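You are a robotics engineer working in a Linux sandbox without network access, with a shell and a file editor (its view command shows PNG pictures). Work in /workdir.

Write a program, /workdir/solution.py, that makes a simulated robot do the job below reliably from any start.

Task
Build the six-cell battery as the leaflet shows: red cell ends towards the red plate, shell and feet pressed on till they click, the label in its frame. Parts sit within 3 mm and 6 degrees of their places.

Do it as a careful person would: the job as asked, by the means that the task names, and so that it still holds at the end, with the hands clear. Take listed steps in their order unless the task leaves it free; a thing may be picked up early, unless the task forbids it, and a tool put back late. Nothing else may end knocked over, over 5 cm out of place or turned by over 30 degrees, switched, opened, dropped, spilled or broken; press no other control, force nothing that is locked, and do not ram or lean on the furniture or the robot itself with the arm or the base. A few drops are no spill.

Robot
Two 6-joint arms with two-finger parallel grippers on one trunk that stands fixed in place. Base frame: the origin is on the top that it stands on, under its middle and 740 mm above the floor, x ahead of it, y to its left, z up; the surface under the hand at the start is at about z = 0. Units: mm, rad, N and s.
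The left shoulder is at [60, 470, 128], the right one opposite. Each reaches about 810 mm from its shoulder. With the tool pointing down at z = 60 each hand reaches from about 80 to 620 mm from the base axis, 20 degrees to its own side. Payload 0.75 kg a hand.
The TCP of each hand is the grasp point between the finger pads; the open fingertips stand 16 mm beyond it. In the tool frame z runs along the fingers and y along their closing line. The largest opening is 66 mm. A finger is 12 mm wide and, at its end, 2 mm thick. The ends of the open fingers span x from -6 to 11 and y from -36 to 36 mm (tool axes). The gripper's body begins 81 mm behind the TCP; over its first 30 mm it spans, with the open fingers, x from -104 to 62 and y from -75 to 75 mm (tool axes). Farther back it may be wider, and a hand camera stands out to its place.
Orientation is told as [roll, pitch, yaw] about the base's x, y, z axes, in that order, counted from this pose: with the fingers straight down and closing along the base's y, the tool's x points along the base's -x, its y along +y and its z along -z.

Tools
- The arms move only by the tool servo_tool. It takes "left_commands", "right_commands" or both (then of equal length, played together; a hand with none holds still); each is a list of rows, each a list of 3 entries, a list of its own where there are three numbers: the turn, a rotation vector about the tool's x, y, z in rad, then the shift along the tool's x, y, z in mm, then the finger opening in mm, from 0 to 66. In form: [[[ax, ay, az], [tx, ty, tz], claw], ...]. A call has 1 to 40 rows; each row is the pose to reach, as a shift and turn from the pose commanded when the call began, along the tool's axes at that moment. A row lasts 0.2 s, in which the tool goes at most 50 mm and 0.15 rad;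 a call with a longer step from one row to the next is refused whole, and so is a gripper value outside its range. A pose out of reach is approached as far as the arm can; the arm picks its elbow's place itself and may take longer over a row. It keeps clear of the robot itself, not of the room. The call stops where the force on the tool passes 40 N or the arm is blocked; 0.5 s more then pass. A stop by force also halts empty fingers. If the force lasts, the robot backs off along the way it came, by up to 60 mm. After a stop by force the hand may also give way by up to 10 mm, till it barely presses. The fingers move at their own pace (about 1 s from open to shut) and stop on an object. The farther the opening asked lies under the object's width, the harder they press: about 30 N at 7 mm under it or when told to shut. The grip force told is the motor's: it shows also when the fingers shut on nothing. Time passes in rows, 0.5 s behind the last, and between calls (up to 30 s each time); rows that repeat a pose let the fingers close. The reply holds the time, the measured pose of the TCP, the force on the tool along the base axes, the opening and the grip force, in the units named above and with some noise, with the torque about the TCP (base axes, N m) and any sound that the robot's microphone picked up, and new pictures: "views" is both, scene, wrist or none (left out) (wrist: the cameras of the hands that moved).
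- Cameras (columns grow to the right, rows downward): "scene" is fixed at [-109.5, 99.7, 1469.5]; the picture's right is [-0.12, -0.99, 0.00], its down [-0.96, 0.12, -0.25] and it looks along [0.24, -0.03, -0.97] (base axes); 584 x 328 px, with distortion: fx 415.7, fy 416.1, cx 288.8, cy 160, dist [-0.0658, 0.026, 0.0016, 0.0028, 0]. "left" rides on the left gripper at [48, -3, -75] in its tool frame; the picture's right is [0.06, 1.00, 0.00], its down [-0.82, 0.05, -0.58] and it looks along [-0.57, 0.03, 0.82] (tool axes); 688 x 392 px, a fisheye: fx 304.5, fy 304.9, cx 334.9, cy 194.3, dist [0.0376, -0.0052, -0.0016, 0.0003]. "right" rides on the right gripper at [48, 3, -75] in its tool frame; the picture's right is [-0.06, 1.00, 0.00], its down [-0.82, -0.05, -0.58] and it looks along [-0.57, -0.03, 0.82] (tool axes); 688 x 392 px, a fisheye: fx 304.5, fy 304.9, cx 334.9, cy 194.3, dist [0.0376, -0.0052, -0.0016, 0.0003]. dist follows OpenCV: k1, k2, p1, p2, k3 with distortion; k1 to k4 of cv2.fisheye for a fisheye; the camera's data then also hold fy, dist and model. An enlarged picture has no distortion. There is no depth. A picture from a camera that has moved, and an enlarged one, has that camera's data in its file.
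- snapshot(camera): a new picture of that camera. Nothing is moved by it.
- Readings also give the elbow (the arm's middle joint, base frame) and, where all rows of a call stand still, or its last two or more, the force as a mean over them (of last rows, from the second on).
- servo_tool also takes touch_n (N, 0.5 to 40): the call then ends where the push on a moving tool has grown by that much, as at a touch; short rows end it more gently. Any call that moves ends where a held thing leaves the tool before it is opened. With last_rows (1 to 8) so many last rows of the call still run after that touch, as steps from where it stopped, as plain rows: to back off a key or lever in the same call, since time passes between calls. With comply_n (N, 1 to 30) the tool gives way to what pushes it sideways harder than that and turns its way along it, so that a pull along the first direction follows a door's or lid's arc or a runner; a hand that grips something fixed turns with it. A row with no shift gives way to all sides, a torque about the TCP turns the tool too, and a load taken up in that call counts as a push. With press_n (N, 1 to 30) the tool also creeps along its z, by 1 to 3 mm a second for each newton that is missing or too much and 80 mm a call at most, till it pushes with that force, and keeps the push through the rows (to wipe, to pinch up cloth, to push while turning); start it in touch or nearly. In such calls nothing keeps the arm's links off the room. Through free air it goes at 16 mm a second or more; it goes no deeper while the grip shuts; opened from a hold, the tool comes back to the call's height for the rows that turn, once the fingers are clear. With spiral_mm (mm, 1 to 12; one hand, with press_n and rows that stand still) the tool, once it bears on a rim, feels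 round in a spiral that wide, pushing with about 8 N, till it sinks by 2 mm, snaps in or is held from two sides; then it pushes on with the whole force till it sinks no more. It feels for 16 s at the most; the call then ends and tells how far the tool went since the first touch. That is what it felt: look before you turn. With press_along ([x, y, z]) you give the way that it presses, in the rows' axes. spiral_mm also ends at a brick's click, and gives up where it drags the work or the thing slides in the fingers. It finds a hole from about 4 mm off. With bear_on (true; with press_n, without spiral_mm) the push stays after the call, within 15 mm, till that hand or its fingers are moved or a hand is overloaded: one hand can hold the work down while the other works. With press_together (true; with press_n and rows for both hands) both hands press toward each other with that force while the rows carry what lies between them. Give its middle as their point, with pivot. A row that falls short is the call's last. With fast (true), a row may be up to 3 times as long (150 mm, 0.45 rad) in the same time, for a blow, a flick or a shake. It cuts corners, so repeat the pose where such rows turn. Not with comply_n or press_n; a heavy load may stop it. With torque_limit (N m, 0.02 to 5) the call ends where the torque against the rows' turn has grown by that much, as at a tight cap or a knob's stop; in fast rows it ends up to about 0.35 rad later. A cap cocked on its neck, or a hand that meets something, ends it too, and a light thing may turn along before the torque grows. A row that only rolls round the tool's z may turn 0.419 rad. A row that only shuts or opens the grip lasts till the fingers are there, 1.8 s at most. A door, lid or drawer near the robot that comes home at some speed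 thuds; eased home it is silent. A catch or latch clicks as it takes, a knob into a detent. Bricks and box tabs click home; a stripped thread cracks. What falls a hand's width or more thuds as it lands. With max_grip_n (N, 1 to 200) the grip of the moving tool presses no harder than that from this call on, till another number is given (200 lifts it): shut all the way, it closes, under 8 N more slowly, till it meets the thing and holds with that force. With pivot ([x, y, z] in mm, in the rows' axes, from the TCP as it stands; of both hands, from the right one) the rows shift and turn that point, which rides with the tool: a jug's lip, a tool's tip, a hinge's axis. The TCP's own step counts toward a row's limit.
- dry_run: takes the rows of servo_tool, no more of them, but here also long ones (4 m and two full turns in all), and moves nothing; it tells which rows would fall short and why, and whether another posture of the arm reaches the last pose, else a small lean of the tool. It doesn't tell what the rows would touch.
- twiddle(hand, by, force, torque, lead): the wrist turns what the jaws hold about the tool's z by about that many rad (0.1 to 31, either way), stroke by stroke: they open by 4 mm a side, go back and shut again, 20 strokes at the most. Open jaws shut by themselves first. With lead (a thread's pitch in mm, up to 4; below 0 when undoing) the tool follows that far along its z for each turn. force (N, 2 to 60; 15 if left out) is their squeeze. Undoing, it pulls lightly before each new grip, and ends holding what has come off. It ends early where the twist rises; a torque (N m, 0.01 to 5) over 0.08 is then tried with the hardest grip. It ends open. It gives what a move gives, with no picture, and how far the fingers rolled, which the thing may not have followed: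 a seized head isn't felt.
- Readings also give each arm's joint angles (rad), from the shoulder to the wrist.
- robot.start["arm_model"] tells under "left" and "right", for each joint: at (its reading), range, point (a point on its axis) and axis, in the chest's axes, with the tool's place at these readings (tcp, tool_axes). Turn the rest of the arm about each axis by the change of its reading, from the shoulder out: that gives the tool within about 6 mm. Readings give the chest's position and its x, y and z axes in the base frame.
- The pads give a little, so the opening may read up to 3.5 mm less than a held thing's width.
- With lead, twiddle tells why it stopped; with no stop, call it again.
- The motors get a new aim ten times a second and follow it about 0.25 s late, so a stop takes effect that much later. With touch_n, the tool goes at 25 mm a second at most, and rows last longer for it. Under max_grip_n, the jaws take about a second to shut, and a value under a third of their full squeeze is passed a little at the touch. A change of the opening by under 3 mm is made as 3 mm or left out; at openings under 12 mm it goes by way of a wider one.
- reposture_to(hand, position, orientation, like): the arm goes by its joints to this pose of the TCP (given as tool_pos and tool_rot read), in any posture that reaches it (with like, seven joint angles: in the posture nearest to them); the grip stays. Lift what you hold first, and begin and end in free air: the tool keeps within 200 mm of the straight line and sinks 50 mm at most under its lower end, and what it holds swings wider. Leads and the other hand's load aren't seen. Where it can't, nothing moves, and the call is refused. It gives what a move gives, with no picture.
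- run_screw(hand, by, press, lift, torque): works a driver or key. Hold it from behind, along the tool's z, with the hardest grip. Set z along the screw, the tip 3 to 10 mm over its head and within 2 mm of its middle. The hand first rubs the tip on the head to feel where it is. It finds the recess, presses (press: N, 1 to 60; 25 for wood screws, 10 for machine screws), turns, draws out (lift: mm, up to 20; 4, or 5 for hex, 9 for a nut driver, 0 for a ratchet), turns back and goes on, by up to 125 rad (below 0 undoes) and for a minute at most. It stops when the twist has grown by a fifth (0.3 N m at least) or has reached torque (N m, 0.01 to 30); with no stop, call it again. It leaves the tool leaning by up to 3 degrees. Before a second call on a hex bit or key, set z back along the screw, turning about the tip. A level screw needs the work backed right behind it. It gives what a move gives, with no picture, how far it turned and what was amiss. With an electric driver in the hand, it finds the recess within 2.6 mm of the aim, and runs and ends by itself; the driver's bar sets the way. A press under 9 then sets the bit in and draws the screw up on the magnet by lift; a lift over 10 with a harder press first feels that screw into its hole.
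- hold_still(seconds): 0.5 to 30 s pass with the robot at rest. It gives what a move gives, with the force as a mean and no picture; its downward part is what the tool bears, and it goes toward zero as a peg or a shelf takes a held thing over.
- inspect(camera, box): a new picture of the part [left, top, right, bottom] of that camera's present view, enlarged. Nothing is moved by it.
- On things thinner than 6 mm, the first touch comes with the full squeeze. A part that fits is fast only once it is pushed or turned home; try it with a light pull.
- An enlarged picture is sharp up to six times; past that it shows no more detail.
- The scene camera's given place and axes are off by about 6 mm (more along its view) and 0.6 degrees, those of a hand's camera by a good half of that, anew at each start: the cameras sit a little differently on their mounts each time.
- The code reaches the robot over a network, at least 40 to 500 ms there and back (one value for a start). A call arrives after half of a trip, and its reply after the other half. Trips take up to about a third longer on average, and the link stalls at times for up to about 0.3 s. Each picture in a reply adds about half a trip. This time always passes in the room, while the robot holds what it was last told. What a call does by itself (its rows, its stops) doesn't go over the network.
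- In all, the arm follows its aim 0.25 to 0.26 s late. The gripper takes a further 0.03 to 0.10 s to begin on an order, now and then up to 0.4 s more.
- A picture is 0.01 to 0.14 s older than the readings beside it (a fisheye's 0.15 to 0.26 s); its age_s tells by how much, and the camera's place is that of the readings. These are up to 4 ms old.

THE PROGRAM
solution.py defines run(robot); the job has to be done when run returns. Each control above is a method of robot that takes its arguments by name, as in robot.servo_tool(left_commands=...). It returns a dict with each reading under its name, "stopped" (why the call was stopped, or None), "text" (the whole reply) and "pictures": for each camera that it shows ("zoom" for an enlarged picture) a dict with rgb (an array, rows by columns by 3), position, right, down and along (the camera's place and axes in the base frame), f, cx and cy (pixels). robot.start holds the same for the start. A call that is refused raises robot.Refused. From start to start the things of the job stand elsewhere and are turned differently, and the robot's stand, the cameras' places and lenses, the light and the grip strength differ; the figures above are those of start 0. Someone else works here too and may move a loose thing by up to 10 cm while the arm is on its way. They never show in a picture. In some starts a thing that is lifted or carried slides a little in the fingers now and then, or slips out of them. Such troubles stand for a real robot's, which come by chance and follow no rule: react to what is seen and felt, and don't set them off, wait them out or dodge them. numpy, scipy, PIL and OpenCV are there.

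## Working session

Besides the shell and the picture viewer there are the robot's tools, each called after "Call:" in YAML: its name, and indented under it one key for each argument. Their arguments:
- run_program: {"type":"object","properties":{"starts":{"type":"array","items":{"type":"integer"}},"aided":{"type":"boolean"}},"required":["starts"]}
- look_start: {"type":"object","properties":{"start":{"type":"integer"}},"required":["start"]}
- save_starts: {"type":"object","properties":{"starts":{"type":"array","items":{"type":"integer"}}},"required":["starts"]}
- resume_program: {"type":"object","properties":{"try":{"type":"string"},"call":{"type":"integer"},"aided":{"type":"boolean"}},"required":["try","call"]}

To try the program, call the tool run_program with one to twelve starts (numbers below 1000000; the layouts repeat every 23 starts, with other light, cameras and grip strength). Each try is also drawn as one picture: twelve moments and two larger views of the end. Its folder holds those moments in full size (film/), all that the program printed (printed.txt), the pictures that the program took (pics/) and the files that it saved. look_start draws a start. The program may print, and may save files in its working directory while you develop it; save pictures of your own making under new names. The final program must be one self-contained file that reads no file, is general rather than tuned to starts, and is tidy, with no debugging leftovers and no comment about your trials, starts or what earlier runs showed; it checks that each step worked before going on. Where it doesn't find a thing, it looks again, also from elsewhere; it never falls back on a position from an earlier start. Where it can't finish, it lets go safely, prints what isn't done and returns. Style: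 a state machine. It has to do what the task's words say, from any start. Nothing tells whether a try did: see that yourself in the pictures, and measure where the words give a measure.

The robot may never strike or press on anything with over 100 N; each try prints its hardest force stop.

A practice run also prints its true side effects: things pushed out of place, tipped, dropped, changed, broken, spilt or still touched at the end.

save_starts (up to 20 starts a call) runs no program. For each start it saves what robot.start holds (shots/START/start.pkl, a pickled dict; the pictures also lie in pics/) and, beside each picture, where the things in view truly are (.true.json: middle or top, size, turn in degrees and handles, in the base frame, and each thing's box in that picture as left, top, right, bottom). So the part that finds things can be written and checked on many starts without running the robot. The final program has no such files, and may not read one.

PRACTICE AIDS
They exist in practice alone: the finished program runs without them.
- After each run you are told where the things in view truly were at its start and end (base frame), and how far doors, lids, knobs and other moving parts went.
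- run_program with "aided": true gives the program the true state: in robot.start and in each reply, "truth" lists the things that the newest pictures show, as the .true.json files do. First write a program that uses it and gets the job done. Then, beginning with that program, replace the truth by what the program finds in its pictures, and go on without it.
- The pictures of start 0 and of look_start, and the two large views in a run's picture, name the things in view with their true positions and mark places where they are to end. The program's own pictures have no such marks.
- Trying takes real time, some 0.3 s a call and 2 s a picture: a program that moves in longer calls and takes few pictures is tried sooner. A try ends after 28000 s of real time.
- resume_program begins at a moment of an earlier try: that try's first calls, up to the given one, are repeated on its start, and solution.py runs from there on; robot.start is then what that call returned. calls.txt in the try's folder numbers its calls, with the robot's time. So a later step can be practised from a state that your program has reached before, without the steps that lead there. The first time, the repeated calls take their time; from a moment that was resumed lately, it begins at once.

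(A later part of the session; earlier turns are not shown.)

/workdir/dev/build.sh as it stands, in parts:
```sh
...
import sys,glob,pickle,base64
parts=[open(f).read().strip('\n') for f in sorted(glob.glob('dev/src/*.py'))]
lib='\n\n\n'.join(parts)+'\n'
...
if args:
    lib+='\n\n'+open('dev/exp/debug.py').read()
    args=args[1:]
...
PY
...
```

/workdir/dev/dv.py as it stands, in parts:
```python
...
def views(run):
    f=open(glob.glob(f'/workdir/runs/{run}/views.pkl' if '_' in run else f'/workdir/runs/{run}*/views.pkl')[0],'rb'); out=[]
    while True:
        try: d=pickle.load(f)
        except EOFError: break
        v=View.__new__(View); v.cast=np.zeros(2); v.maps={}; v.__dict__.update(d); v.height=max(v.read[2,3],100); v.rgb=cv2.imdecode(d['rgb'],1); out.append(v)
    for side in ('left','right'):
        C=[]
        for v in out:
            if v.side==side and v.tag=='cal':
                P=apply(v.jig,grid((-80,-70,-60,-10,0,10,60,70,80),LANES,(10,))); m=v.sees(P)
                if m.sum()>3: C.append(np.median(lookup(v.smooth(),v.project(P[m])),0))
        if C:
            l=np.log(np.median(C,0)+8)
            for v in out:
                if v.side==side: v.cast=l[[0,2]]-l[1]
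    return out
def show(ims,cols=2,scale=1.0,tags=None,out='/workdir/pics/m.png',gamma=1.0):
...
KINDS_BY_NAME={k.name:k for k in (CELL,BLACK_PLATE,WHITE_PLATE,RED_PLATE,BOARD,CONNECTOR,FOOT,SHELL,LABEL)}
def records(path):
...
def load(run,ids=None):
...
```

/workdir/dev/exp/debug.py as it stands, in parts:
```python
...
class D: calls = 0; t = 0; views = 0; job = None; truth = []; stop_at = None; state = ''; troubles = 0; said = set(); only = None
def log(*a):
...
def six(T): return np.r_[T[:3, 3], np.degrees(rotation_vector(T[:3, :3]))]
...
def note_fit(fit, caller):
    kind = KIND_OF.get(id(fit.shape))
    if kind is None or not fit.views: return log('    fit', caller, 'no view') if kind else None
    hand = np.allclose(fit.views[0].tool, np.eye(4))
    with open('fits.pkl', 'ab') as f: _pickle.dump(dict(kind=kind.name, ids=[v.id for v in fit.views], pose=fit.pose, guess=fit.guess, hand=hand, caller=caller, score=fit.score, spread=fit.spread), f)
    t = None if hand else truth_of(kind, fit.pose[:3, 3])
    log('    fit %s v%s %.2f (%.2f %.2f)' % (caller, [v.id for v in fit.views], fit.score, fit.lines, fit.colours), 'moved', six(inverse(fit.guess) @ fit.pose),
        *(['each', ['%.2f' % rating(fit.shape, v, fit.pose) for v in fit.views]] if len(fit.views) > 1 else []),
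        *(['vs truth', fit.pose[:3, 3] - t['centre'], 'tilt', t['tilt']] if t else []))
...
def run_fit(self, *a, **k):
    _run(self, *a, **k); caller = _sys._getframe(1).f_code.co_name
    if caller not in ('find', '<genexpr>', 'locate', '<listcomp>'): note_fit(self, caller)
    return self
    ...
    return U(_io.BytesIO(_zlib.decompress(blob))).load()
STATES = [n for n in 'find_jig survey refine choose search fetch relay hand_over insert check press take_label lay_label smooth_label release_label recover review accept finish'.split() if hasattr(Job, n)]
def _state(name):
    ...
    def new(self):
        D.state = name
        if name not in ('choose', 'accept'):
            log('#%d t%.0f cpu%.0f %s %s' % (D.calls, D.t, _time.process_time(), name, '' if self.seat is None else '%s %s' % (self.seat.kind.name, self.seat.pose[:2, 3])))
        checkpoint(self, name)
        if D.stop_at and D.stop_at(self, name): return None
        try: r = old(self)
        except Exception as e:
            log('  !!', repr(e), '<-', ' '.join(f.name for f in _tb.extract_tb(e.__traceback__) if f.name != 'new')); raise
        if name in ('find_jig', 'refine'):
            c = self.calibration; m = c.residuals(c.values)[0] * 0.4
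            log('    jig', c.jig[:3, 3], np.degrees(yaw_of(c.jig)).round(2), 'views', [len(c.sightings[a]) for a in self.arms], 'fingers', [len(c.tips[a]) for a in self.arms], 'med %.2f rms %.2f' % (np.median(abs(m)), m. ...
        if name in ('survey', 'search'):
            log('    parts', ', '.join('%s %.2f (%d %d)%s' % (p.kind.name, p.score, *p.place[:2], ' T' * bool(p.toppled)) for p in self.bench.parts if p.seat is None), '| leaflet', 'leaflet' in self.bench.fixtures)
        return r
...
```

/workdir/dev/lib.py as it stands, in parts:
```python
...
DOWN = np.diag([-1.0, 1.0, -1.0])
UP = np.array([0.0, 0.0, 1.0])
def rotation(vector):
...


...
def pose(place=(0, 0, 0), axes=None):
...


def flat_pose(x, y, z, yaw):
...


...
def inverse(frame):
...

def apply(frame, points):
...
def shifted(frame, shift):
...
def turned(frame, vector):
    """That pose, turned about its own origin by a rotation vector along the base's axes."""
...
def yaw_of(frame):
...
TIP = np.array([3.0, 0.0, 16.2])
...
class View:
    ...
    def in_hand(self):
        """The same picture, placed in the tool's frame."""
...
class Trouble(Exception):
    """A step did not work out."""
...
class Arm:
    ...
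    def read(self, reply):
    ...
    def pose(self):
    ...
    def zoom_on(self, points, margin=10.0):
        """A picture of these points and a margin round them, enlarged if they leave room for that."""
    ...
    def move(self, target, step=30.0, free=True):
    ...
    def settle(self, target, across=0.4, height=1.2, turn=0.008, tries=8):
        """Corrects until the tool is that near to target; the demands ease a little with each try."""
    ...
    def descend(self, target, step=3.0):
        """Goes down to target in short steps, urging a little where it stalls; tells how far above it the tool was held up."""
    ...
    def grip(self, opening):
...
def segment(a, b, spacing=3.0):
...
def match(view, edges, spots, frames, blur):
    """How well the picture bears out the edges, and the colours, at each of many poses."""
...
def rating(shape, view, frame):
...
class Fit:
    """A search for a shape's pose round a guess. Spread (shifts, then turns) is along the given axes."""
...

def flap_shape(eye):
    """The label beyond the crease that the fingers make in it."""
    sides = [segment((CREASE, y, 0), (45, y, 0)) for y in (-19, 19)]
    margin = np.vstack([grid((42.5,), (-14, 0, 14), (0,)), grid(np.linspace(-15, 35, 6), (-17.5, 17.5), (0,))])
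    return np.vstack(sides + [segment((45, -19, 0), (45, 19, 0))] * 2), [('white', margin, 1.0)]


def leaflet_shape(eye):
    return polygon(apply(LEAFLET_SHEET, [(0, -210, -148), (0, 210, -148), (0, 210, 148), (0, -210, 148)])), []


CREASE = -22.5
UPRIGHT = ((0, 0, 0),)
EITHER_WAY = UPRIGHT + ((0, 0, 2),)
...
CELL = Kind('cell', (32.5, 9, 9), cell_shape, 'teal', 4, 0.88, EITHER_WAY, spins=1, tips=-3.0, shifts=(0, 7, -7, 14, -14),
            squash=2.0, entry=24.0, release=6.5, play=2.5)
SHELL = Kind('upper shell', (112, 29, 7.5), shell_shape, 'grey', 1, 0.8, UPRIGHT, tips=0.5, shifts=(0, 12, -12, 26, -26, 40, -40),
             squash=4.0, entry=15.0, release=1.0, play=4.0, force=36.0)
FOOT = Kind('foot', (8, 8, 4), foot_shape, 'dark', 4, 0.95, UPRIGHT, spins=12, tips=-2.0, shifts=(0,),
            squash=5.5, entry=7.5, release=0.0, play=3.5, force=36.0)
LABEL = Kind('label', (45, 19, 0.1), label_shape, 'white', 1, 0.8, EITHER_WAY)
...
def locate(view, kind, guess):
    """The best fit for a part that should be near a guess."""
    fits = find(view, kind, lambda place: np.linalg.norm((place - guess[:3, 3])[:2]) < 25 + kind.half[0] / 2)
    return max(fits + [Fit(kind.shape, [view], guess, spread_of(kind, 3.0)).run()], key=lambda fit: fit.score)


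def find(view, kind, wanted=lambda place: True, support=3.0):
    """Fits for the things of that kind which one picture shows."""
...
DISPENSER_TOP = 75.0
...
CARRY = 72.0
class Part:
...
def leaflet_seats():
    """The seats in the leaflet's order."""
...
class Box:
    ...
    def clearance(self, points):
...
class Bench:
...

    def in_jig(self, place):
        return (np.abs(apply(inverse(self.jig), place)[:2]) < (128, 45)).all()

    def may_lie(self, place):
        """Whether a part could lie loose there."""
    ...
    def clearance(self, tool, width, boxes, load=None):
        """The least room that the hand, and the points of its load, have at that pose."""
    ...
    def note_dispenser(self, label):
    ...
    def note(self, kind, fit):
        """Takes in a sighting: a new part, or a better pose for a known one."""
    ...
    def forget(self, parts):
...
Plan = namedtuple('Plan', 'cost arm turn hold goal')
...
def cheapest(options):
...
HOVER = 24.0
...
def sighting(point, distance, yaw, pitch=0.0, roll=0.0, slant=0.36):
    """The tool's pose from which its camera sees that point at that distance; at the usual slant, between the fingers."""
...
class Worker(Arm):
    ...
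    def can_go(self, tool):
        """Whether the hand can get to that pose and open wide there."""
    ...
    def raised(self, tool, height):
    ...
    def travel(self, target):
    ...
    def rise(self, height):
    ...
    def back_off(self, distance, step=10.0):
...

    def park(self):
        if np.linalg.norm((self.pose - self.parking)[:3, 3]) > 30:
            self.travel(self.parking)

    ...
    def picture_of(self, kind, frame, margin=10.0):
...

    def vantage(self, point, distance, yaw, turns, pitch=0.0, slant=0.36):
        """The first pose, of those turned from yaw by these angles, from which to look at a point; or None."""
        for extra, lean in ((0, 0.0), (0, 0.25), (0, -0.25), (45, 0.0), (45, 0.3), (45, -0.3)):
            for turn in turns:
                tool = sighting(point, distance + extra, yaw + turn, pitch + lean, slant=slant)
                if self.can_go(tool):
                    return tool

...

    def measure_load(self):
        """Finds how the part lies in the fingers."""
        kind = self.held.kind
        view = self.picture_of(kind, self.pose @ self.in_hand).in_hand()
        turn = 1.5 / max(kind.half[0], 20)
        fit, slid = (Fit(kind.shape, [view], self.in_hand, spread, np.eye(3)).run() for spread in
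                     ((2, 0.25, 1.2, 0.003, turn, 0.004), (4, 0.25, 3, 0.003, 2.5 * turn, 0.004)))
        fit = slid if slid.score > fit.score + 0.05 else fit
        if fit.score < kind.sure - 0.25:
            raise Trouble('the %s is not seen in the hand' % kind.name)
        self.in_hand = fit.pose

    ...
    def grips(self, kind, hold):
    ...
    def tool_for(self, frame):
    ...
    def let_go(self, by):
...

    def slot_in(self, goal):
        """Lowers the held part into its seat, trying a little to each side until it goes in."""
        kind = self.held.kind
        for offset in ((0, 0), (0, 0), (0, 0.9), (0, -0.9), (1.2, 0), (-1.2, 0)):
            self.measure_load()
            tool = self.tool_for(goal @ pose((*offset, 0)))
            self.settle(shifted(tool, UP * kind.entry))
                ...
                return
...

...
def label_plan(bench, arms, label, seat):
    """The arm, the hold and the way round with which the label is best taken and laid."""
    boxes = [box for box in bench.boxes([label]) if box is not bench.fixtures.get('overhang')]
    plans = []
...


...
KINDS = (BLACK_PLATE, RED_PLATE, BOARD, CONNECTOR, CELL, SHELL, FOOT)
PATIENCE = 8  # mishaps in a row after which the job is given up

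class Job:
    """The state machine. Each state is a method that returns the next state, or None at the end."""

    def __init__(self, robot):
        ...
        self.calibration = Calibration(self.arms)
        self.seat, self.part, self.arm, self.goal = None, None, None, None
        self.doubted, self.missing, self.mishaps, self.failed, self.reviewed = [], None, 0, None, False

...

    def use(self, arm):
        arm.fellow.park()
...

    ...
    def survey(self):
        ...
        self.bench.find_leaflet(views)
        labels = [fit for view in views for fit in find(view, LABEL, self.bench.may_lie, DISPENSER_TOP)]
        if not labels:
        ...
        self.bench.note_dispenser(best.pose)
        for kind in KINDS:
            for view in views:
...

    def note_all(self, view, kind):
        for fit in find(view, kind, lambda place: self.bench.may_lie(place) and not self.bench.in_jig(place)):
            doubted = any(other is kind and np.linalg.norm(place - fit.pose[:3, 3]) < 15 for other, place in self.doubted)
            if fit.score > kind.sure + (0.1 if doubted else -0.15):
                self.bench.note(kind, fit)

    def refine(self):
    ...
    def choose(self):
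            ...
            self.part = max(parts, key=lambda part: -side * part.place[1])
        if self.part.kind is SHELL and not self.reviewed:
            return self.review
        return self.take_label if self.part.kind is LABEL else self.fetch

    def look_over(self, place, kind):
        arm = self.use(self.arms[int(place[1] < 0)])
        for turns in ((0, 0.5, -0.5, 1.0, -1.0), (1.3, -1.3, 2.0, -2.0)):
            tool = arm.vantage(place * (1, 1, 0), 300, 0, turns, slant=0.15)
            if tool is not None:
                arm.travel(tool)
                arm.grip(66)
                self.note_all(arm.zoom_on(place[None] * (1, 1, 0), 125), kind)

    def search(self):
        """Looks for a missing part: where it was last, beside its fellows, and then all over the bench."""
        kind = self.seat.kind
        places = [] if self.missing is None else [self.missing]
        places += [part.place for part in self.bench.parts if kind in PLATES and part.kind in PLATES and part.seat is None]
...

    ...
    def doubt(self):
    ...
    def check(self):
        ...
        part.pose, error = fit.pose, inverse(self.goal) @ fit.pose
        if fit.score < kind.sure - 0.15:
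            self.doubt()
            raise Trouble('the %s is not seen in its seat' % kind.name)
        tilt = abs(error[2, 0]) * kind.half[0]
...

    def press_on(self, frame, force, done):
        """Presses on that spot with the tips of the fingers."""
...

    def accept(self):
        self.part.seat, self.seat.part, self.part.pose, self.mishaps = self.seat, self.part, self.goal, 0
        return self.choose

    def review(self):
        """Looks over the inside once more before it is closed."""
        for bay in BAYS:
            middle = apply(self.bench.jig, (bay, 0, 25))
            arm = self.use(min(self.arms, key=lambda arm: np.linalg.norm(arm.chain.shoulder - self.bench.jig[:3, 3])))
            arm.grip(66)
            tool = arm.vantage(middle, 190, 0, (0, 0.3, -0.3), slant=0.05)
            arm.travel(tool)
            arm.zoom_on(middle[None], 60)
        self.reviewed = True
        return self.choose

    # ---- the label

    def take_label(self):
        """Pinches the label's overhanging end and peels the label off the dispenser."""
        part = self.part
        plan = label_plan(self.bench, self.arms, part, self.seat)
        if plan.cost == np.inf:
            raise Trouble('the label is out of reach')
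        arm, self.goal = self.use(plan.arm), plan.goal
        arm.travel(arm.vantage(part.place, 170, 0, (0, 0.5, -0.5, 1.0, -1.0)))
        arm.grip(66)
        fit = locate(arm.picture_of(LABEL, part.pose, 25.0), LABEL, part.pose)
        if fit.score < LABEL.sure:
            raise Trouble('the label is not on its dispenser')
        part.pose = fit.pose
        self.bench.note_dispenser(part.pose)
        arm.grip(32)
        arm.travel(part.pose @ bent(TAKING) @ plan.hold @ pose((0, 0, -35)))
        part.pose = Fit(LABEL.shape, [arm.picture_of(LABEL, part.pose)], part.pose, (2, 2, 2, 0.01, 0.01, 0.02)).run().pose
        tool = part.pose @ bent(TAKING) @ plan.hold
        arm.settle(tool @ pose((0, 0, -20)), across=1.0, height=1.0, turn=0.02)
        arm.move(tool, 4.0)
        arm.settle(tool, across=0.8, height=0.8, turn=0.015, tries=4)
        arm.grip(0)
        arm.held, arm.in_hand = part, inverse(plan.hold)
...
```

```bash
cd /workdir && cat > dev/src/55_label.py <<'E'
# --------------------------------------------------------------------------- handling the label
# The label's x runs from the end that overhangs the dispenser to the free end. Pinched at the first, it bends
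# at a crease; the rest of it is the flap. Laying goes by stages: at 0 the flap hangs from the fingers, and
# at 1 it is bent so far that its free end lies flat and sticks.

PINCH = 12.0  # how far the fingers reach over the label's end
CREASE = -22.5
TAKING, LAYING = 0.5, 0.7  # how steeply the fingers point down while taking it and while laying it
HANGING = LAYING + 0.12
FREE_END = pose((LABEL.half[0], 0, 0))
PEEL = ((0, 0, 8), (-5, 0, 20), (-15, 0, 40), (-30, 0, 70))


def bent(angle):
    """A turn about the crease."""
    return pose((CREASE, 0, 0), rotation((0, angle, 0))) @ pose((-CREASE, 0, 0))


def pinching(flip):
    """The tool's pose in the frame of the label's pinched end."""
    return pose((PINCH - LABEL.half[0], 0, 0), np.array([(0, 0, 1), (flip, 0, 0), (0, flip, 0)])) @ pose(-TIP)


def flap_line(stage):
    """The flap's middle line, in thirds, from the free end up to the crease."""
    slopes = np.maximum(HANGING - stage * (HANGING - LAYING * np.array([0, 1 / 6, 1 / 2])), 0)
    thirds = (LABEL.half[0] - CREASE) / 3 * np.c_[-np.cos(slopes), np.zeros(3), np.sin(slopes)]
    return np.cumsum(np.vstack([np.zeros(3), thirds]), 0)


def flap_shape(stage):
    """The flap, in the frame of its free end."""
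    line, side = flap_line(stage), np.array([0, LABEL.half[1], 0])
    edges = [segment(line[k] + way * side, line[k + 1] + way * side) for k in range(3) for way in (1, -1)]
    margin = np.vstack([(line[:-1] + line[1:]) / 2 + way * 0.92 * side for way in (1, -1)]
                       + [0.1 * line[1] + share * side for share in (-0.7, 0, 0.7)])
    return lambda eye: (np.vstack(edges + [segment(side, -side)] * 2), [('white', margin, 1.0)])


def laying(end, stage, slope=LAYING):
    """The pose of the pinched end, given that of the free end."""
    return end @ pose(flap_line(stage)[-1], rotation((0, slope, 0))) @ pose((-CREASE, 0, 0))


def label_plan(bench, arms, label, seat):
    """The arm, the hold and the way round with which the label is best taken and laid."""
    boxes = [box for box in bench.boxes([label]) if box is not bench.fixtures['overhang']]
    plans = []
    for arm in arms:
        goal = max((bench.goal(seat) @ spin for spin in LABEL.spins), key=lambda goal: -arm.sign * goal[1, 0])
        ends = [label.pose @ bent(TAKING)] + [laying(goal @ FREE_END, stage) for stage in (0, 1)]
        upside_down = goal[0, 1] < 0
        for hold in (pinching(1), pinching(-1)):
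            cost = sum(arm.cost(end @ hold, 12, boxes) for end in ends) + upside_down + 5 * label.failures.count(arm)
            plans.append(Plan(cost, arm, None, hold, goal))
    return cheapest(plans or [None])


class Laying:
    """One arm holds the label over the shell, and the other watches from the side of the free end."""

    def __init__(self, arm, goal):
        self.arm, self.helper, self.goal = arm, arm.fellow, goal
        self.aim = goal @ FREE_END

    def tool(self, stage, shift=(0, 0, 0)):
        return self.arm.tool_for(laying(self.aim @ pose(shift), stage))

    def picture(self):
        return self.helper.picture_of(LABEL, self.goal @ pose((0, 0, 10)), 20.0)

    def approach(self):
        """Brings both hands to the shell, and finds the frame as the watching hand sees it."""
        waiting = self.tool(0, (-50, 0, 35))
        self.arm.travel(self.arm.raised(waiting, 170))
        self.arm.move(waiting, 10.0)
        if not self.helper.face(apply(self.goal, (10, 0, 20)), 170, yaw_of(self.goal) + np.pi, (0, 0.3, -0.3, 0.6, -0.6), -0.35):
            raise Trouble('the frame cannot be watched')
        middle = pose(-SHELL.half[2] * UP)
        fit = Fit(SHELL.shape, [self.picture()], self.goal @ middle, (1.5, 1.5, 0.7, 0.003, 0.003, 0.008)).run()
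        if fit.lines > 0.3:
            self.goal = fit.pose @ inverse(middle)
            self.aim = self.goal @ FREE_END

    def measure_hold(self):
        """Finds how the hanging label lies in the fingers; tells whether it is there."""
        end = self.arm.pose @ self.arm.in_hand @ inverse(laying(np.eye(4), 0))
        views = [self.picture()]
        fit = max((Fit(flap_shape(0), views, end, scale * np.array([4, 2.5, 4, 0.03, 0.07, 0.05])).run() for scale in (1, 3)),
                  key=lambda fit: fit.score)
        if fit.score > LABEL.sure:
            self.arm.in_hand = inverse(self.arm.pose) @ laying(fit.pose, 0, LAYING + np.arcsin(fit.pose[2, 0]))
        return fit.score > LABEL.sure

    def measure_end(self, stage):
        """How far the free end, which is on the shell, lies off its place: along, across and turned."""
        place = self.goal @ FREE_END
        fit = Fit(flap_shape(stage), [self.picture()], place, (2.5, 2.5, 0.3, 0.01, 0.04, 0.04)).run()
        if fit.score < LABEL.sure - 0.15:
            raise Trouble('the label is not seen on the shell')
        error = inverse(place) @ fit.pose
        return np.array([*error[:2, 3], yaw_of(error)])

    def go_through(self, stages):
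        for stage in stages:
            self.arm.move(self.tool(stage), 3.0, free=False)

    def line_up(self, stage=0.7):
        """Sets the free end down and slides it to its place."""
        self.go_through(np.linspace(0, stage, 4))
        for _ in range(4):
            self.arm.settle(self.tool(stage), across=0.4, height=1.0)
            along, across, turn = self.measure_end(stage)
            held = self.arm.pose @ self.arm.in_hand @ inverse(laying(np.eye(4), stage))
            self.aim = flat_pose(*held[:2, 3], self.goal[2, 3], yaw_of(held)) @ inverse(flat_pose(along, across, 0, turn))
            if max(abs(along), abs(across), 45 * abs(turn)) < 0.7:
                break

    def roll_down(self):
        """Bends the flap down until it sticks; gives the most that a point of its middle line is off."""
        for stage in (0.8, 0.9, 1.0):
            self.arm.settle(self.tool(stage), across=0.5, height=0.8, turn=0.015, tries=4)
        self.go_through([1.1])
        along, across, turn = self.measure_end(1.1)
        return np.hypot(along, max(abs(across), abs(across - 2 * LABEL.half[0] * turn)))
E
sed -i 's/return cheapest(plans or \[None\])/return cheapest(plans)/' dev/src/55_label.py
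python3 - <<'E'
def sub(p,*pairs):
    p='dev/src/'+p; s=open(p).read()
    for a,b in pairs:
        if isinstance(a,tuple):
            assert s.count(a[0])==1,(p,a[0]); i=s.index(a[0]); j=s.index(a[1],i) if a[1] else len(s); s=s[:i]+b+s[j:]
        else:
            assert s.count(a)==1,(p,a,s.count(a)); s=s.replace(a,b)
    open(p,'w').write(s)
open('dev/sub.py','w').write('''def sub(p,*pairs):
    p='/workdir/dev/src/'+p; s=open(p).read()
    for a,b in pairs:
        if isinstance(a,tuple):
            assert s.count(a[0])==1,(p,a[0]); i=s.index(a[0]); j=s.index(a[1],i) if a[1] else len(s); s=s[:i]+b+s[j:]
        else:
            assert s.count(a)==1,(p,a,s.count(a)); s=s.replace(a,b)
    open(p,'w').write(s)
''')
sub('35_parts.py',(("def flap_shape(eye):","def leaflet_shape"),""),("CREASE = -22.5\n",""),
("""    fits = find(view, kind, lambda place: np.linalg.norm((place - guess[:3, 3])[:2]) < 25 + kind.half[0] / 2)
""","""    support = guess[2, 3] - kind.height(guess[:3, :3])
    fits = find(view, kind, lambda place: np.linalg.norm((place - guess[:3, 3])[:2]) < 25 + kind.half[0] / 2,
                support if support > 10 else 3.0)
"""))
sub('50_skills.py',(("    def vantage(self","    def measure_load"),'''    def face(self, point, distance, yaw, turns, pitch=0.0, slant=0.36):
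        """Goes to look at a point, with the hand turned from yaw by the first of these angles that serves; tells whether one did."""
        for extra, lean in ((0, 0.0), (0, 0.25), (0, -0.25), (45, 0.0), (45, 0.3), (45, -0.3)):
            for turn in turns:
                tool = sighting(point, distance + extra, yaw + turn, pitch + lean, slant=slant)
                if self.can_go(tool):
                    self.travel(tool)
                    self.grip(66)
                    return True
        return False

    def side_view(self, kind, frame, tool):
        """A picture of a part from beside the pose in which the tool is to work on it."""
        yaw = yaw_of(tool @ pose(axes=DOWN))
        if not self.face(frame[:3, 3], max(110 + kind.half[0], 140), yaw, (0.8, -0.8, 0.45, -0.45, 1.4, -1.4, 0)):
            self.travel(self.raised(tool, 110))
            self.grip(66)
        return self.picture_of(kind, frame, 25.0)

'''),
('''    def slot_in(self, goal):''','''    def unload(self):
        """Lowers what is held till it bears on something, and lets go."""
        self.descend(shifted(self.pose, UP * (TIP[2] + 3 - self.pose[2, 3])))
        self.let_go(14.0)
        self.back_off(HOVER)

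    def slot_in(self, goal):'''))
sub('60_job.py',
("PATIENCE = 8  # mishaps in a row after which the job is given up","PATIENCE = 60  # states without a part fitted, after which the job is given up"),
(("        self.seat, self.part, self.arm, self.goal = None","    def use(self"),'''        self.seat, self.part, self.arm, self.goal, self.laying = None, None, None, None, None
        self.doubted, self.missing, self.failed, self.effort = [], None, None, 0

    def run(self, state):
        while state != self.finish and self.effort < PATIENCE:
            self.effort += 1
            following = self.attempt(state)
            if following is None and state != self.recover:
                self.failed, self.effort = state.__name__, self.effort + 1
            state = following or self.recover
        self.finish()

    def attempt(self, step):
        """The result of a step, or None if it went wrong."""
        try:
            return step()
        except (Trouble, self.robot.Refused, np.linalg.LinAlgError) as trouble:
            print('Trouble:', trouble)

'''),
('''Each state is a method that returns the next state, or None at the end."""''','''Each state is a method that returns the next state; one that goes wrong is followed by recover."""'''),
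(("        labels = [fit for view","        for kind in KINDS:"),'''        self.note_label(views)
'''),
('''    def note_all(self, view, kind):
        for fit in find(view, kind, lambda place: self.bench.may_lie(place) and not self.bench.in_jig(place)):
            doubted = any(other is kind and np.linalg.norm(place - fit.pose[:3, 3]) < 15 for other, place in self.doubted)
            if fit.score > kind.sure + (0.1 if doubted else -0.15):
                self.bench.note(kind, fit)
''','''    def note_label(self, views):
        """Notes the label, and the dispenser under it."""
        fits = [fit for view in views for fit in find(view, LABEL, lambda place: self.bench.top.clearance(place) < 0, DISPENSER_TOP)]
        best = max(fits, key=lambda fit: fit.score, default=None)
        if best is not None and best.score > LABEL.sure:
            self.bench.note(LABEL, best)
            self.bench.note_dispenser(best.pose)

    def note_all(self, view, kind, in_jig=False):
        """Notes the loose parts of a kind that a picture shows on the bench, or else on top of the jig."""
        def wanted(place):
            return self.bench.may_lie(place) and self.bench.in_jig(place) == in_jig and not self.bench.is_fitted(kind, place)
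        for fit in find(view, kind, wanted, 22.0 if in_jig else 3.0):
            doubted = any(other is kind and np.linalg.norm(place - fit.pose[:3, 3]) < 15 for other, place in self.doubted)
            if wanted(fit.pose[:3, 3]) and fit.score > kind.sure + (0.1 if doubted else 0.0 if in_jig else -0.15):
                self.bench.note(kind, fit)
'''),
("""        if self.part.kind is SHELL and not self.reviewed:
            return self.review
""",""),
(("    def look_over(self","    def search(self"),'''    def look_over(self, place, kind):
        arm = self.use(self.arms[int(place[1] < 0)])
        for turns in ((0, 0.5, -0.5, 1.0, -1.0), (1.3, -1.3, 2.0, -2.0)):
            if arm.face(place * (1, 1, 0), 300, 0, turns, slant=0.15):
                view = arm.zoom_on(place[None] * (1, 1, 0), 125)
                if kind is LABEL:
                    self.note_label([view])
                else:
                    self.note_all(view, kind)
                if kind is not LABEL and self.dropped:
                    self.note_all(view, kind, in_jig=True)

'''),
("self.doubted, self.missing, self.failed, self.effort = [], None, None, 0","self.doubted, self.missing, self.dropped, self.failed, self.effort = [], None, False, None, 0"),
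("""        if fit.score < kind.sure - 0.15:
            self.doubt()
""","""        if fit.score < kind.sure - 0.15 or (kind is CELL and fit.colours < 0.7):
            self.doubt()
            self.dropped = True
"""),
(("    def accept(self):",None),'''    def accept(self):
        self.part.seat, self.seat.part, self.part.pose = self.seat, self.part, self.goal
        self.dropped, self.effort = False, 0
        return self.choose

    # ---- the label

    def take_label(self):
        """Pinches the label's overhanging end and peels the label off the dispenser."""
        part = self.part
        plan = label_plan(self.bench, self.arms, part, self.seat)
        if plan.cost == np.inf:
            raise Trouble('the label is out of reach')
        arm, self.goal = self.use(plan.arm), plan.goal
        if not arm.face(part.place, 170, 0, (0, 0.5, -0.5, 1.0, -1.0)):
            raise Trouble('the dispenser is out of sight')
        fit = locate(arm.picture_of(LABEL, part.pose, 25.0), LABEL, part.pose)
        if fit.score < LABEL.sure:
            self.doubt()
            return self.choose
        self.bench.note_dispenser(fit.pose)
        arm.grip(32)
        arm.travel(fit.pose @ bent(TAKING) @ plan.hold @ pose((0, 0, -35)))
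        fit = Fit(LABEL.shape, [arm.picture_of(LABEL, fit.pose)], fit.pose, (2, 2, 2, 0.01, 0.01, 0.02)).run()
        if fit.score < LABEL.sure:
            raise Trouble('the label is not where it was')
        part.pose, tool = fit.pose, fit.pose @ bent(TAKING) @ plan.hold
        arm.settle(tool @ pose((0, 0, -20)), across=1.0, height=1.0, turn=0.02)
        arm.move(tool, 4.0)
        arm.settle(tool, across=0.8, height=0.8, turn=0.015, tries=4)
        arm.grip(0)
        for shift in PEEL:
            arm.move(shifted(tool, part.pose[:3, :3] @ shift), 4.0, free=False)
        if rating(LABEL.shape, arm.picture_of(LABEL, part.pose), part.pose) > LABEL.sure:
            raise Trouble('the label has stayed on the dispenser')
        arm.held, arm.in_hand = part, inverse(plan.hold)
        del self.bench.fixtures['overhang']
        arm.rise(35)
        return self.bring_label

    def bring_label(self):
        """Hangs the label over its frame, and checks how it is held."""
        self.laying = Laying(self.arm, self.goal)
        self.laying.approach()
        for height in (15, 8):
            self.arm.move(self.laying.tool(0, UP * height), 8.0)
            if not self.laying.measure_hold():
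                self.arm.held = None
                self.doubt()
                raise Trouble('the label is not in the hand')
        return self.lay_label

    def lay_label(self):
        """Lays the label from its free end on; if it lies off its place, it is peeled up and laid again."""
        for allowed in (1.5, 1.8, 2.1, 2.4):
            self.laying.line_up()
            if self.laying.roll_down() < allowed:
                self.arm.let_go(8.0)
                self.arm.back_off(20, 2.0)
                self.arm.rise(HOVER)
                return self.smooth_label
            self.laying.go_through((0.9, 0.6, 0.3, 0))
        raise Trouble('the label does not lie in its frame')

    def smooth_label(self):
        """Presses the label on from end to end, and checks that it lies in its frame."""
        place, views = self.laying.goal @ FREE_END, [self.laying.picture()]
        fit = Fit(flap_shape(2), views, place, (2.5, 2.5, 0.3, 0.003, 0.003, 0.04)).run()
        error = inverse(self.laying.goal) @ fit.pose @ inverse(FREE_END)
        if fit.score < LABEL.sure - 0.15 or np.linalg.norm(error[:2, 3]) > 3 or abs(yaw_of(error)) > 0.1:
            print('The label has not stayed in its frame')
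            return self.finish
        arm = self.use(min(self.arms, key=lambda arm: np.linalg.norm(arm.chain.shoulder - self.goal[:3, 3])))
        arm.grip(0)
        for along in (34, 11, -11, -34):
            self.press_on(self.goal @ pose((along, 0, -1)), 8.0, lambda height: False)
        return self.accept

    # ---- mishaps, and the end

    def recover(self):
        """Gets the hands clear after a mishap and decides how to go on."""
        for arm in self.arms:
            if arm.held is not None and arm.held.kind is not LABEL and not arm.grips(arm.held.kind, inverse(arm.in_hand)):
                self.bench.forget([arm.held])
                arm.held, self.missing, self.dropped = None, arm.pose[:3, 3], True
        for arm in sorted(self.arms, key=lambda arm: arm.held is not None):
            arm.get_clear()
        if self.seat is None:
            return getattr(self, self.failed)
        if self.failed in ('fetch', 'take_label'):
            self.part.failures.append(self.arm)
        self.arm = next((arm for arm in self.arms if arm.held is not None), self.arm)
        if self.arm.held is None:
            return self.choose
        if self.part.kind is LABEL:
            return self.bring_label
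        return self.hand_over if abs(self.arm.in_hand[2, 2]) < 0.5 else self.relay

    def finish(self):
        """Puts down what is still held, takes the hands clear and tells what is left undone."""
        for arm in self.arms:
            if arm.held is not None and arm.held.kind is not LABEL:
                self.arm = arm
                self.attempt(self.relay)
            if arm.held is not None:
                self.attempt(arm.unload)
        for arm in self.arms:
            self.attempt(arm.get_clear)
            self.attempt(arm.park)
        undone = [seat for seat in self.bench.seats if seat.part is None]
        for seat in undone:
            print('Not done: the %s of step %d' % (seat.kind.name, seat.step))
        if not undone:
            print('The battery is built')


def run(robot):
    job = Job(robot)
    job.run(job.find_jig)
'''))
sub('50_skills.py',('''    def park(self):''','''    def get_clear(self):
        """Draws the hand out of its work; an empty one opens a little first."""
        low, beside = self.pose[2, 3] < CARRY + 25, np.linalg.norm((self.pose - self.fellow.pose)[:3, 3]) < 100
        if self.held is None and (low or beside):
            self.grip(self.width + 8)
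            self.back_off(70 if beside else 30, 5.0)
        elif low:
            self.rise(30)

    def park(self):'''))
sub('40_bench.py',('''    def in_jig(self''','''    def is_fitted(self, kind, place):
        return any(part.seat and part.kind is kind and np.linalg.norm((part.place - place)[:2]) < 9 for part in self.parts)

    def in_jig(self'''))
sub('55_label.py',("box is not bench.fixtures['overhang']","box is not bench.fixtures.get('overhang')"))
s=open('dev/exp/debug.py').read()
s=s.replace("take_label lay_label smooth_label release_label recover review","take_label bring_label lay_label smooth_label recover")
s=s.replace("if D.stop_at and D.stop_at(self, name): return None","if D.stop_at and D.stop_at(self, name): raise SystemExit")
s=s.replace("""    if kind is None or not fit.views: return log('    fit', caller, 'no view') if kind else None
""","""    if kind is None and fit.views and caller in ('measure_hold', 'measure_end', 'smooth_label'):
        log('    flap %s v%d %.2f (%.2f %.2f)' % (caller, fit.views[0].id, fit.score, fit.lines, fit.colours), six(inverse(fit.guess) @ fit.pose))
    if kind is None or not fit.views: return log('    fit', caller, 'no view') if kind else None
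""")
s=s.replace("""    if caller not in ('find',""","""    if caller == '<genexpr>' and _sys._getframe(2).f_code.co_name in ('measure_hold', 'measure_load'): caller = _sys._getframe(2).f_code.co_name
    if caller not in ('find',""")
open('dev/exp/debug.py','w').write(s)
E
cat > dev/exp/e9.py <<'E'
Part.failures = []; Job.effort = 0; Job.dropped = False
E
dev/build.sh d 024_start9:770:take_label dev/exp/e9.py; python3 -m pyflakes dev/lib.py 2>/dev/null | head
```

```text
resume at (770, 'take_label', 133)
2250 solution.py
```

Call:
resume_program:
  try: "024_start9"
  call: 770
  aided: true

```text
start 9: the program ran to its end; ended at 1924 s after 105 calls; force stops 0; side effects: none; picture: runs/026_start9/film.png
truly, at the start (base frame, mm): round cell middle [222.0, 367.0, 9.0], turned -171.0 degrees; round cell middle [220.0, 82.0, 15.0], turned -15.0 degrees; round cell middle [163.0, -59.0, 9.0], turned -180.0 degrees; round cell middle [178.0, -152.0, 9.0], turned -72.0 degrees; round cell middle [374.0, -16.0, 9.0], turned -55.0 degrees; round cell middle [109.0, 332.0, 9.0], turned 152.0 degrees; black contact plate middle [377.0, 165.0, 15.0], turned -90.0 degrees; white contact plate middle [377.0, 265.0, 15.0], turned -90.0 degrees; white contact plate middle [377.0, 115.0, 15.0], turned -90.0 degrees; red contact plate middle [377.0, 215.0, 15.0], turned -90.0 degrees; green protection board middle [138.0, -241.0, 9.0], turned -179.0 degrees; yellow connector middle [124.0, -362.0, 9.0], turned -12.0 degrees; rating label middle [464.0, -100.0, 75.0], turned -99.0 degrees; upper shell middle [460.0, -389.0, 15.0], turned 6.0 degrees; rubber foot middle [455.0, -219.0, 4.0], turned 66.0 degrees; rubber foot middle [265.0, -388.0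, 10.0], turned 95.0 degrees
truly, at the end (base frame, mm): rating label middle [275.0, -100.0, 32.0], turned 0.0 degrees; upper shell middle [275.0, -100.0, 26.0], turned 90.0 degrees; rubber foot middle [275.0, -10.0, 36.0], turned 76.0 degrees; rubber foot middle [275.0, -190.0, 36.0], turned 131.0 degrees; parts board middle [311.0, -401.0, 6.0], turned -88.0 degrees; parts board middle [305.0, 191.0, 7.0], turned -90.0 degrees; lower shell middle [275.0, -100.0, 15.0], turned -90.0 degrees; leaflet middle [584.0, 200.0, 133.0], turned -90.0 degrees; label feeder middle [502.0, -106.0, 38.0], turned -99.0 degrees
The battery is built
calls 875 t 1924.1 cpu 5
```

```bash
cd /workdir && cut -c1-150 runs/026_start9/log.txt; cd dev; python3 - <<'E'
from dv import *
V=load('026_start9'); print(list(V)); I=list(V)[-6:]
show([V[i].rgb for i in I],6,.33,['%d %s'%(i,V[i].tag) for i in I])
E
```

```text
#770 t0 cpu0 take_label label [0. 0.5]
    fit locate v[133] 1.21 (0.75 0.94) moved [-0.3 -0.1 0.2 -0. -0.4 0. ] vs truth [0.2 1.7 0.9] tilt 0
    grip r 32 -> 31.9
    fit take_label v[134] 1.25 (0.76 1.00) moved [-1. -0.3 -0.2 -0.1 -0.3 -0.1] vs truth [-0.8 1.6 0.7] tilt 0
    settle r [0.7 0.1 0.9 0.3 -0.1 -0. ] #779
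    settle r [0.1 -0.1 0.4 0.1 -0.1 0.1] #782
    grip r 0 -> 0.0
#789 t1747 cpu1 bring_label label [0. 0.5]
    fit approach v[136] 0.79 (0.58 0.43) moved [-0.9 -1.1 -0.1 -0. 0. 0.2] vs truth [0.6 -0.5 -2.6] tilt 0
    flap measure_hold v137 1.27 (0.77 1.00) [0.8 -0.6 1.6 0.1 -0.2 0. ]
    flap measure_hold v137 1.27 (0.77 1.00) [0.8 -0.6 1.6 0.1 -0.2 -0. ]
    flap measure_hold v138 1.27 (0.77 1.00) [0.2 0.2 -0.1 -0.1 -0.2 0. ]
    flap measure_hold v138 1.27 (0.77 1.00) [0.3 0.2 -0.1 -0.1 -0.2 0. ]
#799 t1776 cpu3 lay_label label [0. 0.5]
    settle r [-0.1 0.2 0.1 -0. -0.1 0.1] #804
    flap measure_end v139 1.27 (0.78 1.00) [-0.8 -0.1 0. 0. -1.3 0. ]
    settle r [-0.3 -0.2 0.3 0. 0.1 0. ] #807
    flap measure_end v140 1.27 (0.77 1.00) [-0.3 0.6 0. 0.1 -0.6 -0. ]
    settle r [-0.1 0.4 0.4 0.1 0. 0.1] #812
    settle r [-0.7 -0. 0. 0. -0. 0.2] #816
    settle r [-0.3 0.6 -0.1 0.1 -0.4 0.4] #818
    flap measure_end v141 1.20 (0.71 1.00) [-0.1 0.7 0.2 0.2 2.6 -0.1]
    grip r 13 -> 12.9
#823 t1814 cpu3 smooth_label label [0. 0.5]
    flap smooth_label v142 1.26 (0.77 1.00) [-0.6 1.1 0.4 0. 0.1 0.5]
    grip r 0 -> 0.0
    settle r [0.4 0.6 1.2 0.3 -0.3 0. ] #829
    descend [1.1 1.9 1.2] F [0.1 1.3 12. ] #836
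    push 8 [0.7 0.9 1.3] F [0.5 3.3 10.5] #837
    settle r [0.7 -0.3 1. -0. -0.1 -0.1] #839
    descend [0. 1.4 1.4] F [-4.3 -6.4 8. ] #846
    push 8 [0. 1.3 1.4] F [1. 1.2 11. ] #847
    settle r [0.5 -0.2 -0.9 -0.2 -0.1 0. ] #850
    descend [0.5 0.4 1.6] F [-3.3 -5.2 11.6] #857
    push 8 [0.5 0.3 1.6] F [2. 3.4 13.7] #858
    settle r [0.1 0.1 0.1 0.1 -0. 0.2] #861
    descend [0.6 1.1 1.5] F [-1.9 -1.4 14. ] #869
    push 8 [0.5 1. 1.7] F [1.7 3.6 12.1] #870
#871 t1908 cpu4 finish 
    grip r 8.0 -> 8.0
[133, 134, 135, 136, 137, 138, 139, 140, 141, 142]
```

View /workdir/pics/m.png

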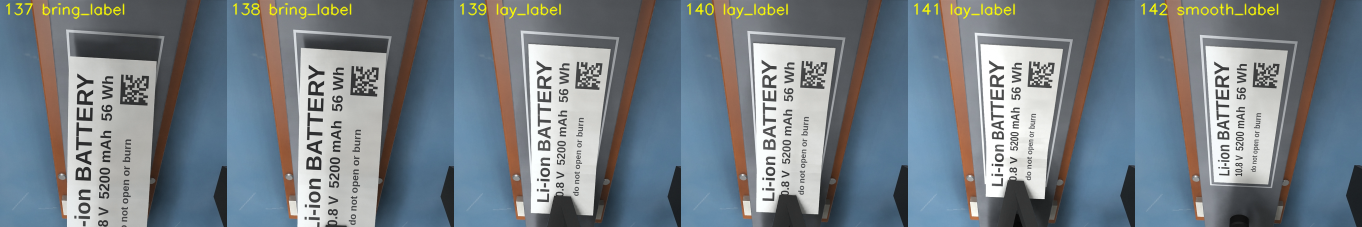

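```bash
cd /workdir
cat > dev/rep.py <<'E'
# rep.py RUNPREFIX: short report of each run
from dv import *
import re,os
for d in sorted(glob.glob('/workdir/runs/%s*'%sys.argv[1])):
    if not os.path.exists(d+'/log.txt'): continue
    L=open(d+'/log.txt').read().split('\n'); state=''; print('==',os.path.basename(d),[l for l in L if l.startswith('#')][-1][:40])
    states=[l.split()[3] for l in L if l.startswith('#')]
    print('  ',{s:states.count(s) for s in ('search','relay','hand_over','recover') if s in states}, [l.strip()[4:] for l in L if l.startswith('    jig')][-1:])
    tries=0
    for i,l in enumerate(L):
        if l.startswith('#'):
            if tries>1: print('   retries',tries,state)
            state=re.sub(r't\d+ cpu\d+ ','',l); tries=0
        if 'insert' in state and 'settle' in l: tries+=1
        if l.startswith('  !!'): print('  ',i+1,state,l.strip()[11:110])
        elif re.search(r'heard: (?!snap)|stops so far|hardest',l): print('  ',i+1,state,l.strip()[:130])
        m=re.match(r'    fit (locate|check|fetch) v\S+( \S+\])? (\S+) ',l)
    F=fits(os.path.basename(d)); low={}
    for f in F:
        k=KINDS_BY_NAME[f['kind']]; key=(f['caller'],f['kind']); low[key]=min(low.get(key,9),f['score']-k.sure)
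    print('   low:',', '.join('%s %s %.2f'%(c,k,v) for (c,k),v in low.items() if v<{'locate':.08,'check':-.05,'measure_load':-.1}.get(c,0)))
    print('   label:',[l.split('(')[0].split()[-1]+l[l.index('['):] for l in L if 'flap smooth' in l], 'lays',sum('measure_end' in l for l in L))
    # truth of the inner parts when last seen, against the lower shell
    last={}
    for v in records(d+'/views.pkl'):
        for t in v['truth'] or []: last[t['name'],t.get('id',t.get('body')),round(t['centre'][0]/12) if 'cell' in t['name'] else 0,round(t['centre'][1]/45) ]=t if False else (v['id'],t)
    T=[t for i,t in last.values() if t['name']=='lower shell']
    if T:
        c=np.array(max((x for x in last.values() if x[1]['name']=='lower shell'),key=lambda x:x[0])[1]['centre'])*(1,1,0); out=[]
        for s in leaflet_seats():
            g=apply(flat_pose(*c,-np.pi/2),s.pose[:3,3]); w={'upper shell':'upper','board':'protection'}.get(s.kind.name,s.kind.name.split()[0])
            C=[(i,t) for i,t in last.values() if w in t['name'] and 'feeder' not in t['name'] and np.linalg.norm((t['centre']-g)[:2])<9]
            if not C: out.append(s.kind.name+' unseen'); continue
            t=max(C,key=lambda x:x[0])[1]; e=t['centre']-g-(0,0,{'upper shell':2.5,'foot':1,'label':1}.get(s.kind.name,0)); yaw=(t['yaw']+90+180)%360-180 if s.kind is CELL else (t['yaw']+45)%90-45
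            if np.linalg.norm(e)>1.9 or (s.kind is not FOOT and abs(yaw)>2) or (t['tilt']>2 and s.kind is not CELL): out.append('%s%d %s yaw %.0f tilt %d'%(s.kind.name,s.pose[0,3],e.round(1),yaw,t['tilt']))
        print('   off:',out)
E
python3 dev/rep.py 024_start0; cd dev; python3 - <<'E'
from dv import *
v=list(load('026_start9',[142]).values())[0]; print(v.truth[0]); print([t['name'] for t in v.truth])
E
cd ..; dev/build.sh d
```

```text
== 024_start0 #863 t1640 cpu89 take_label label [0. 0.
   {'search': 3, 'relay': 3, 'recover': 1} ['[275.9 -105.6 0. ] -90.94 views [13, 15] fingers [2, 2] med 0.19 rms 0.64']
   364 #815 fetch foot [90. 0.5] 'the fingers do not get round the foot') <- fetch take
   low: locate cell -0.84, fetch foot -0.04
   label: [] lays 0
   off: ['connector70 [-0.2  0.   1. ] yaw 0 tilt 6', 'cell-70 [-1.  2.  0.] yaw 0 tilt 34', 'label unseen']
{'name': 'rating label', 'centre': [275.0, -101.0, 32.0], 'size': [38.0, 90.0, 0.0], 'yaw': 0.0, 'tilt': 0, 'foot_top_z': [32.0, 32.0]}
['rating label', 'upper shell', 'rubber foot', 'rubber foot', 'lower shell', 'label feeder', 'parts board', 'parts board', 'leaflet']
2245 solution.py
```

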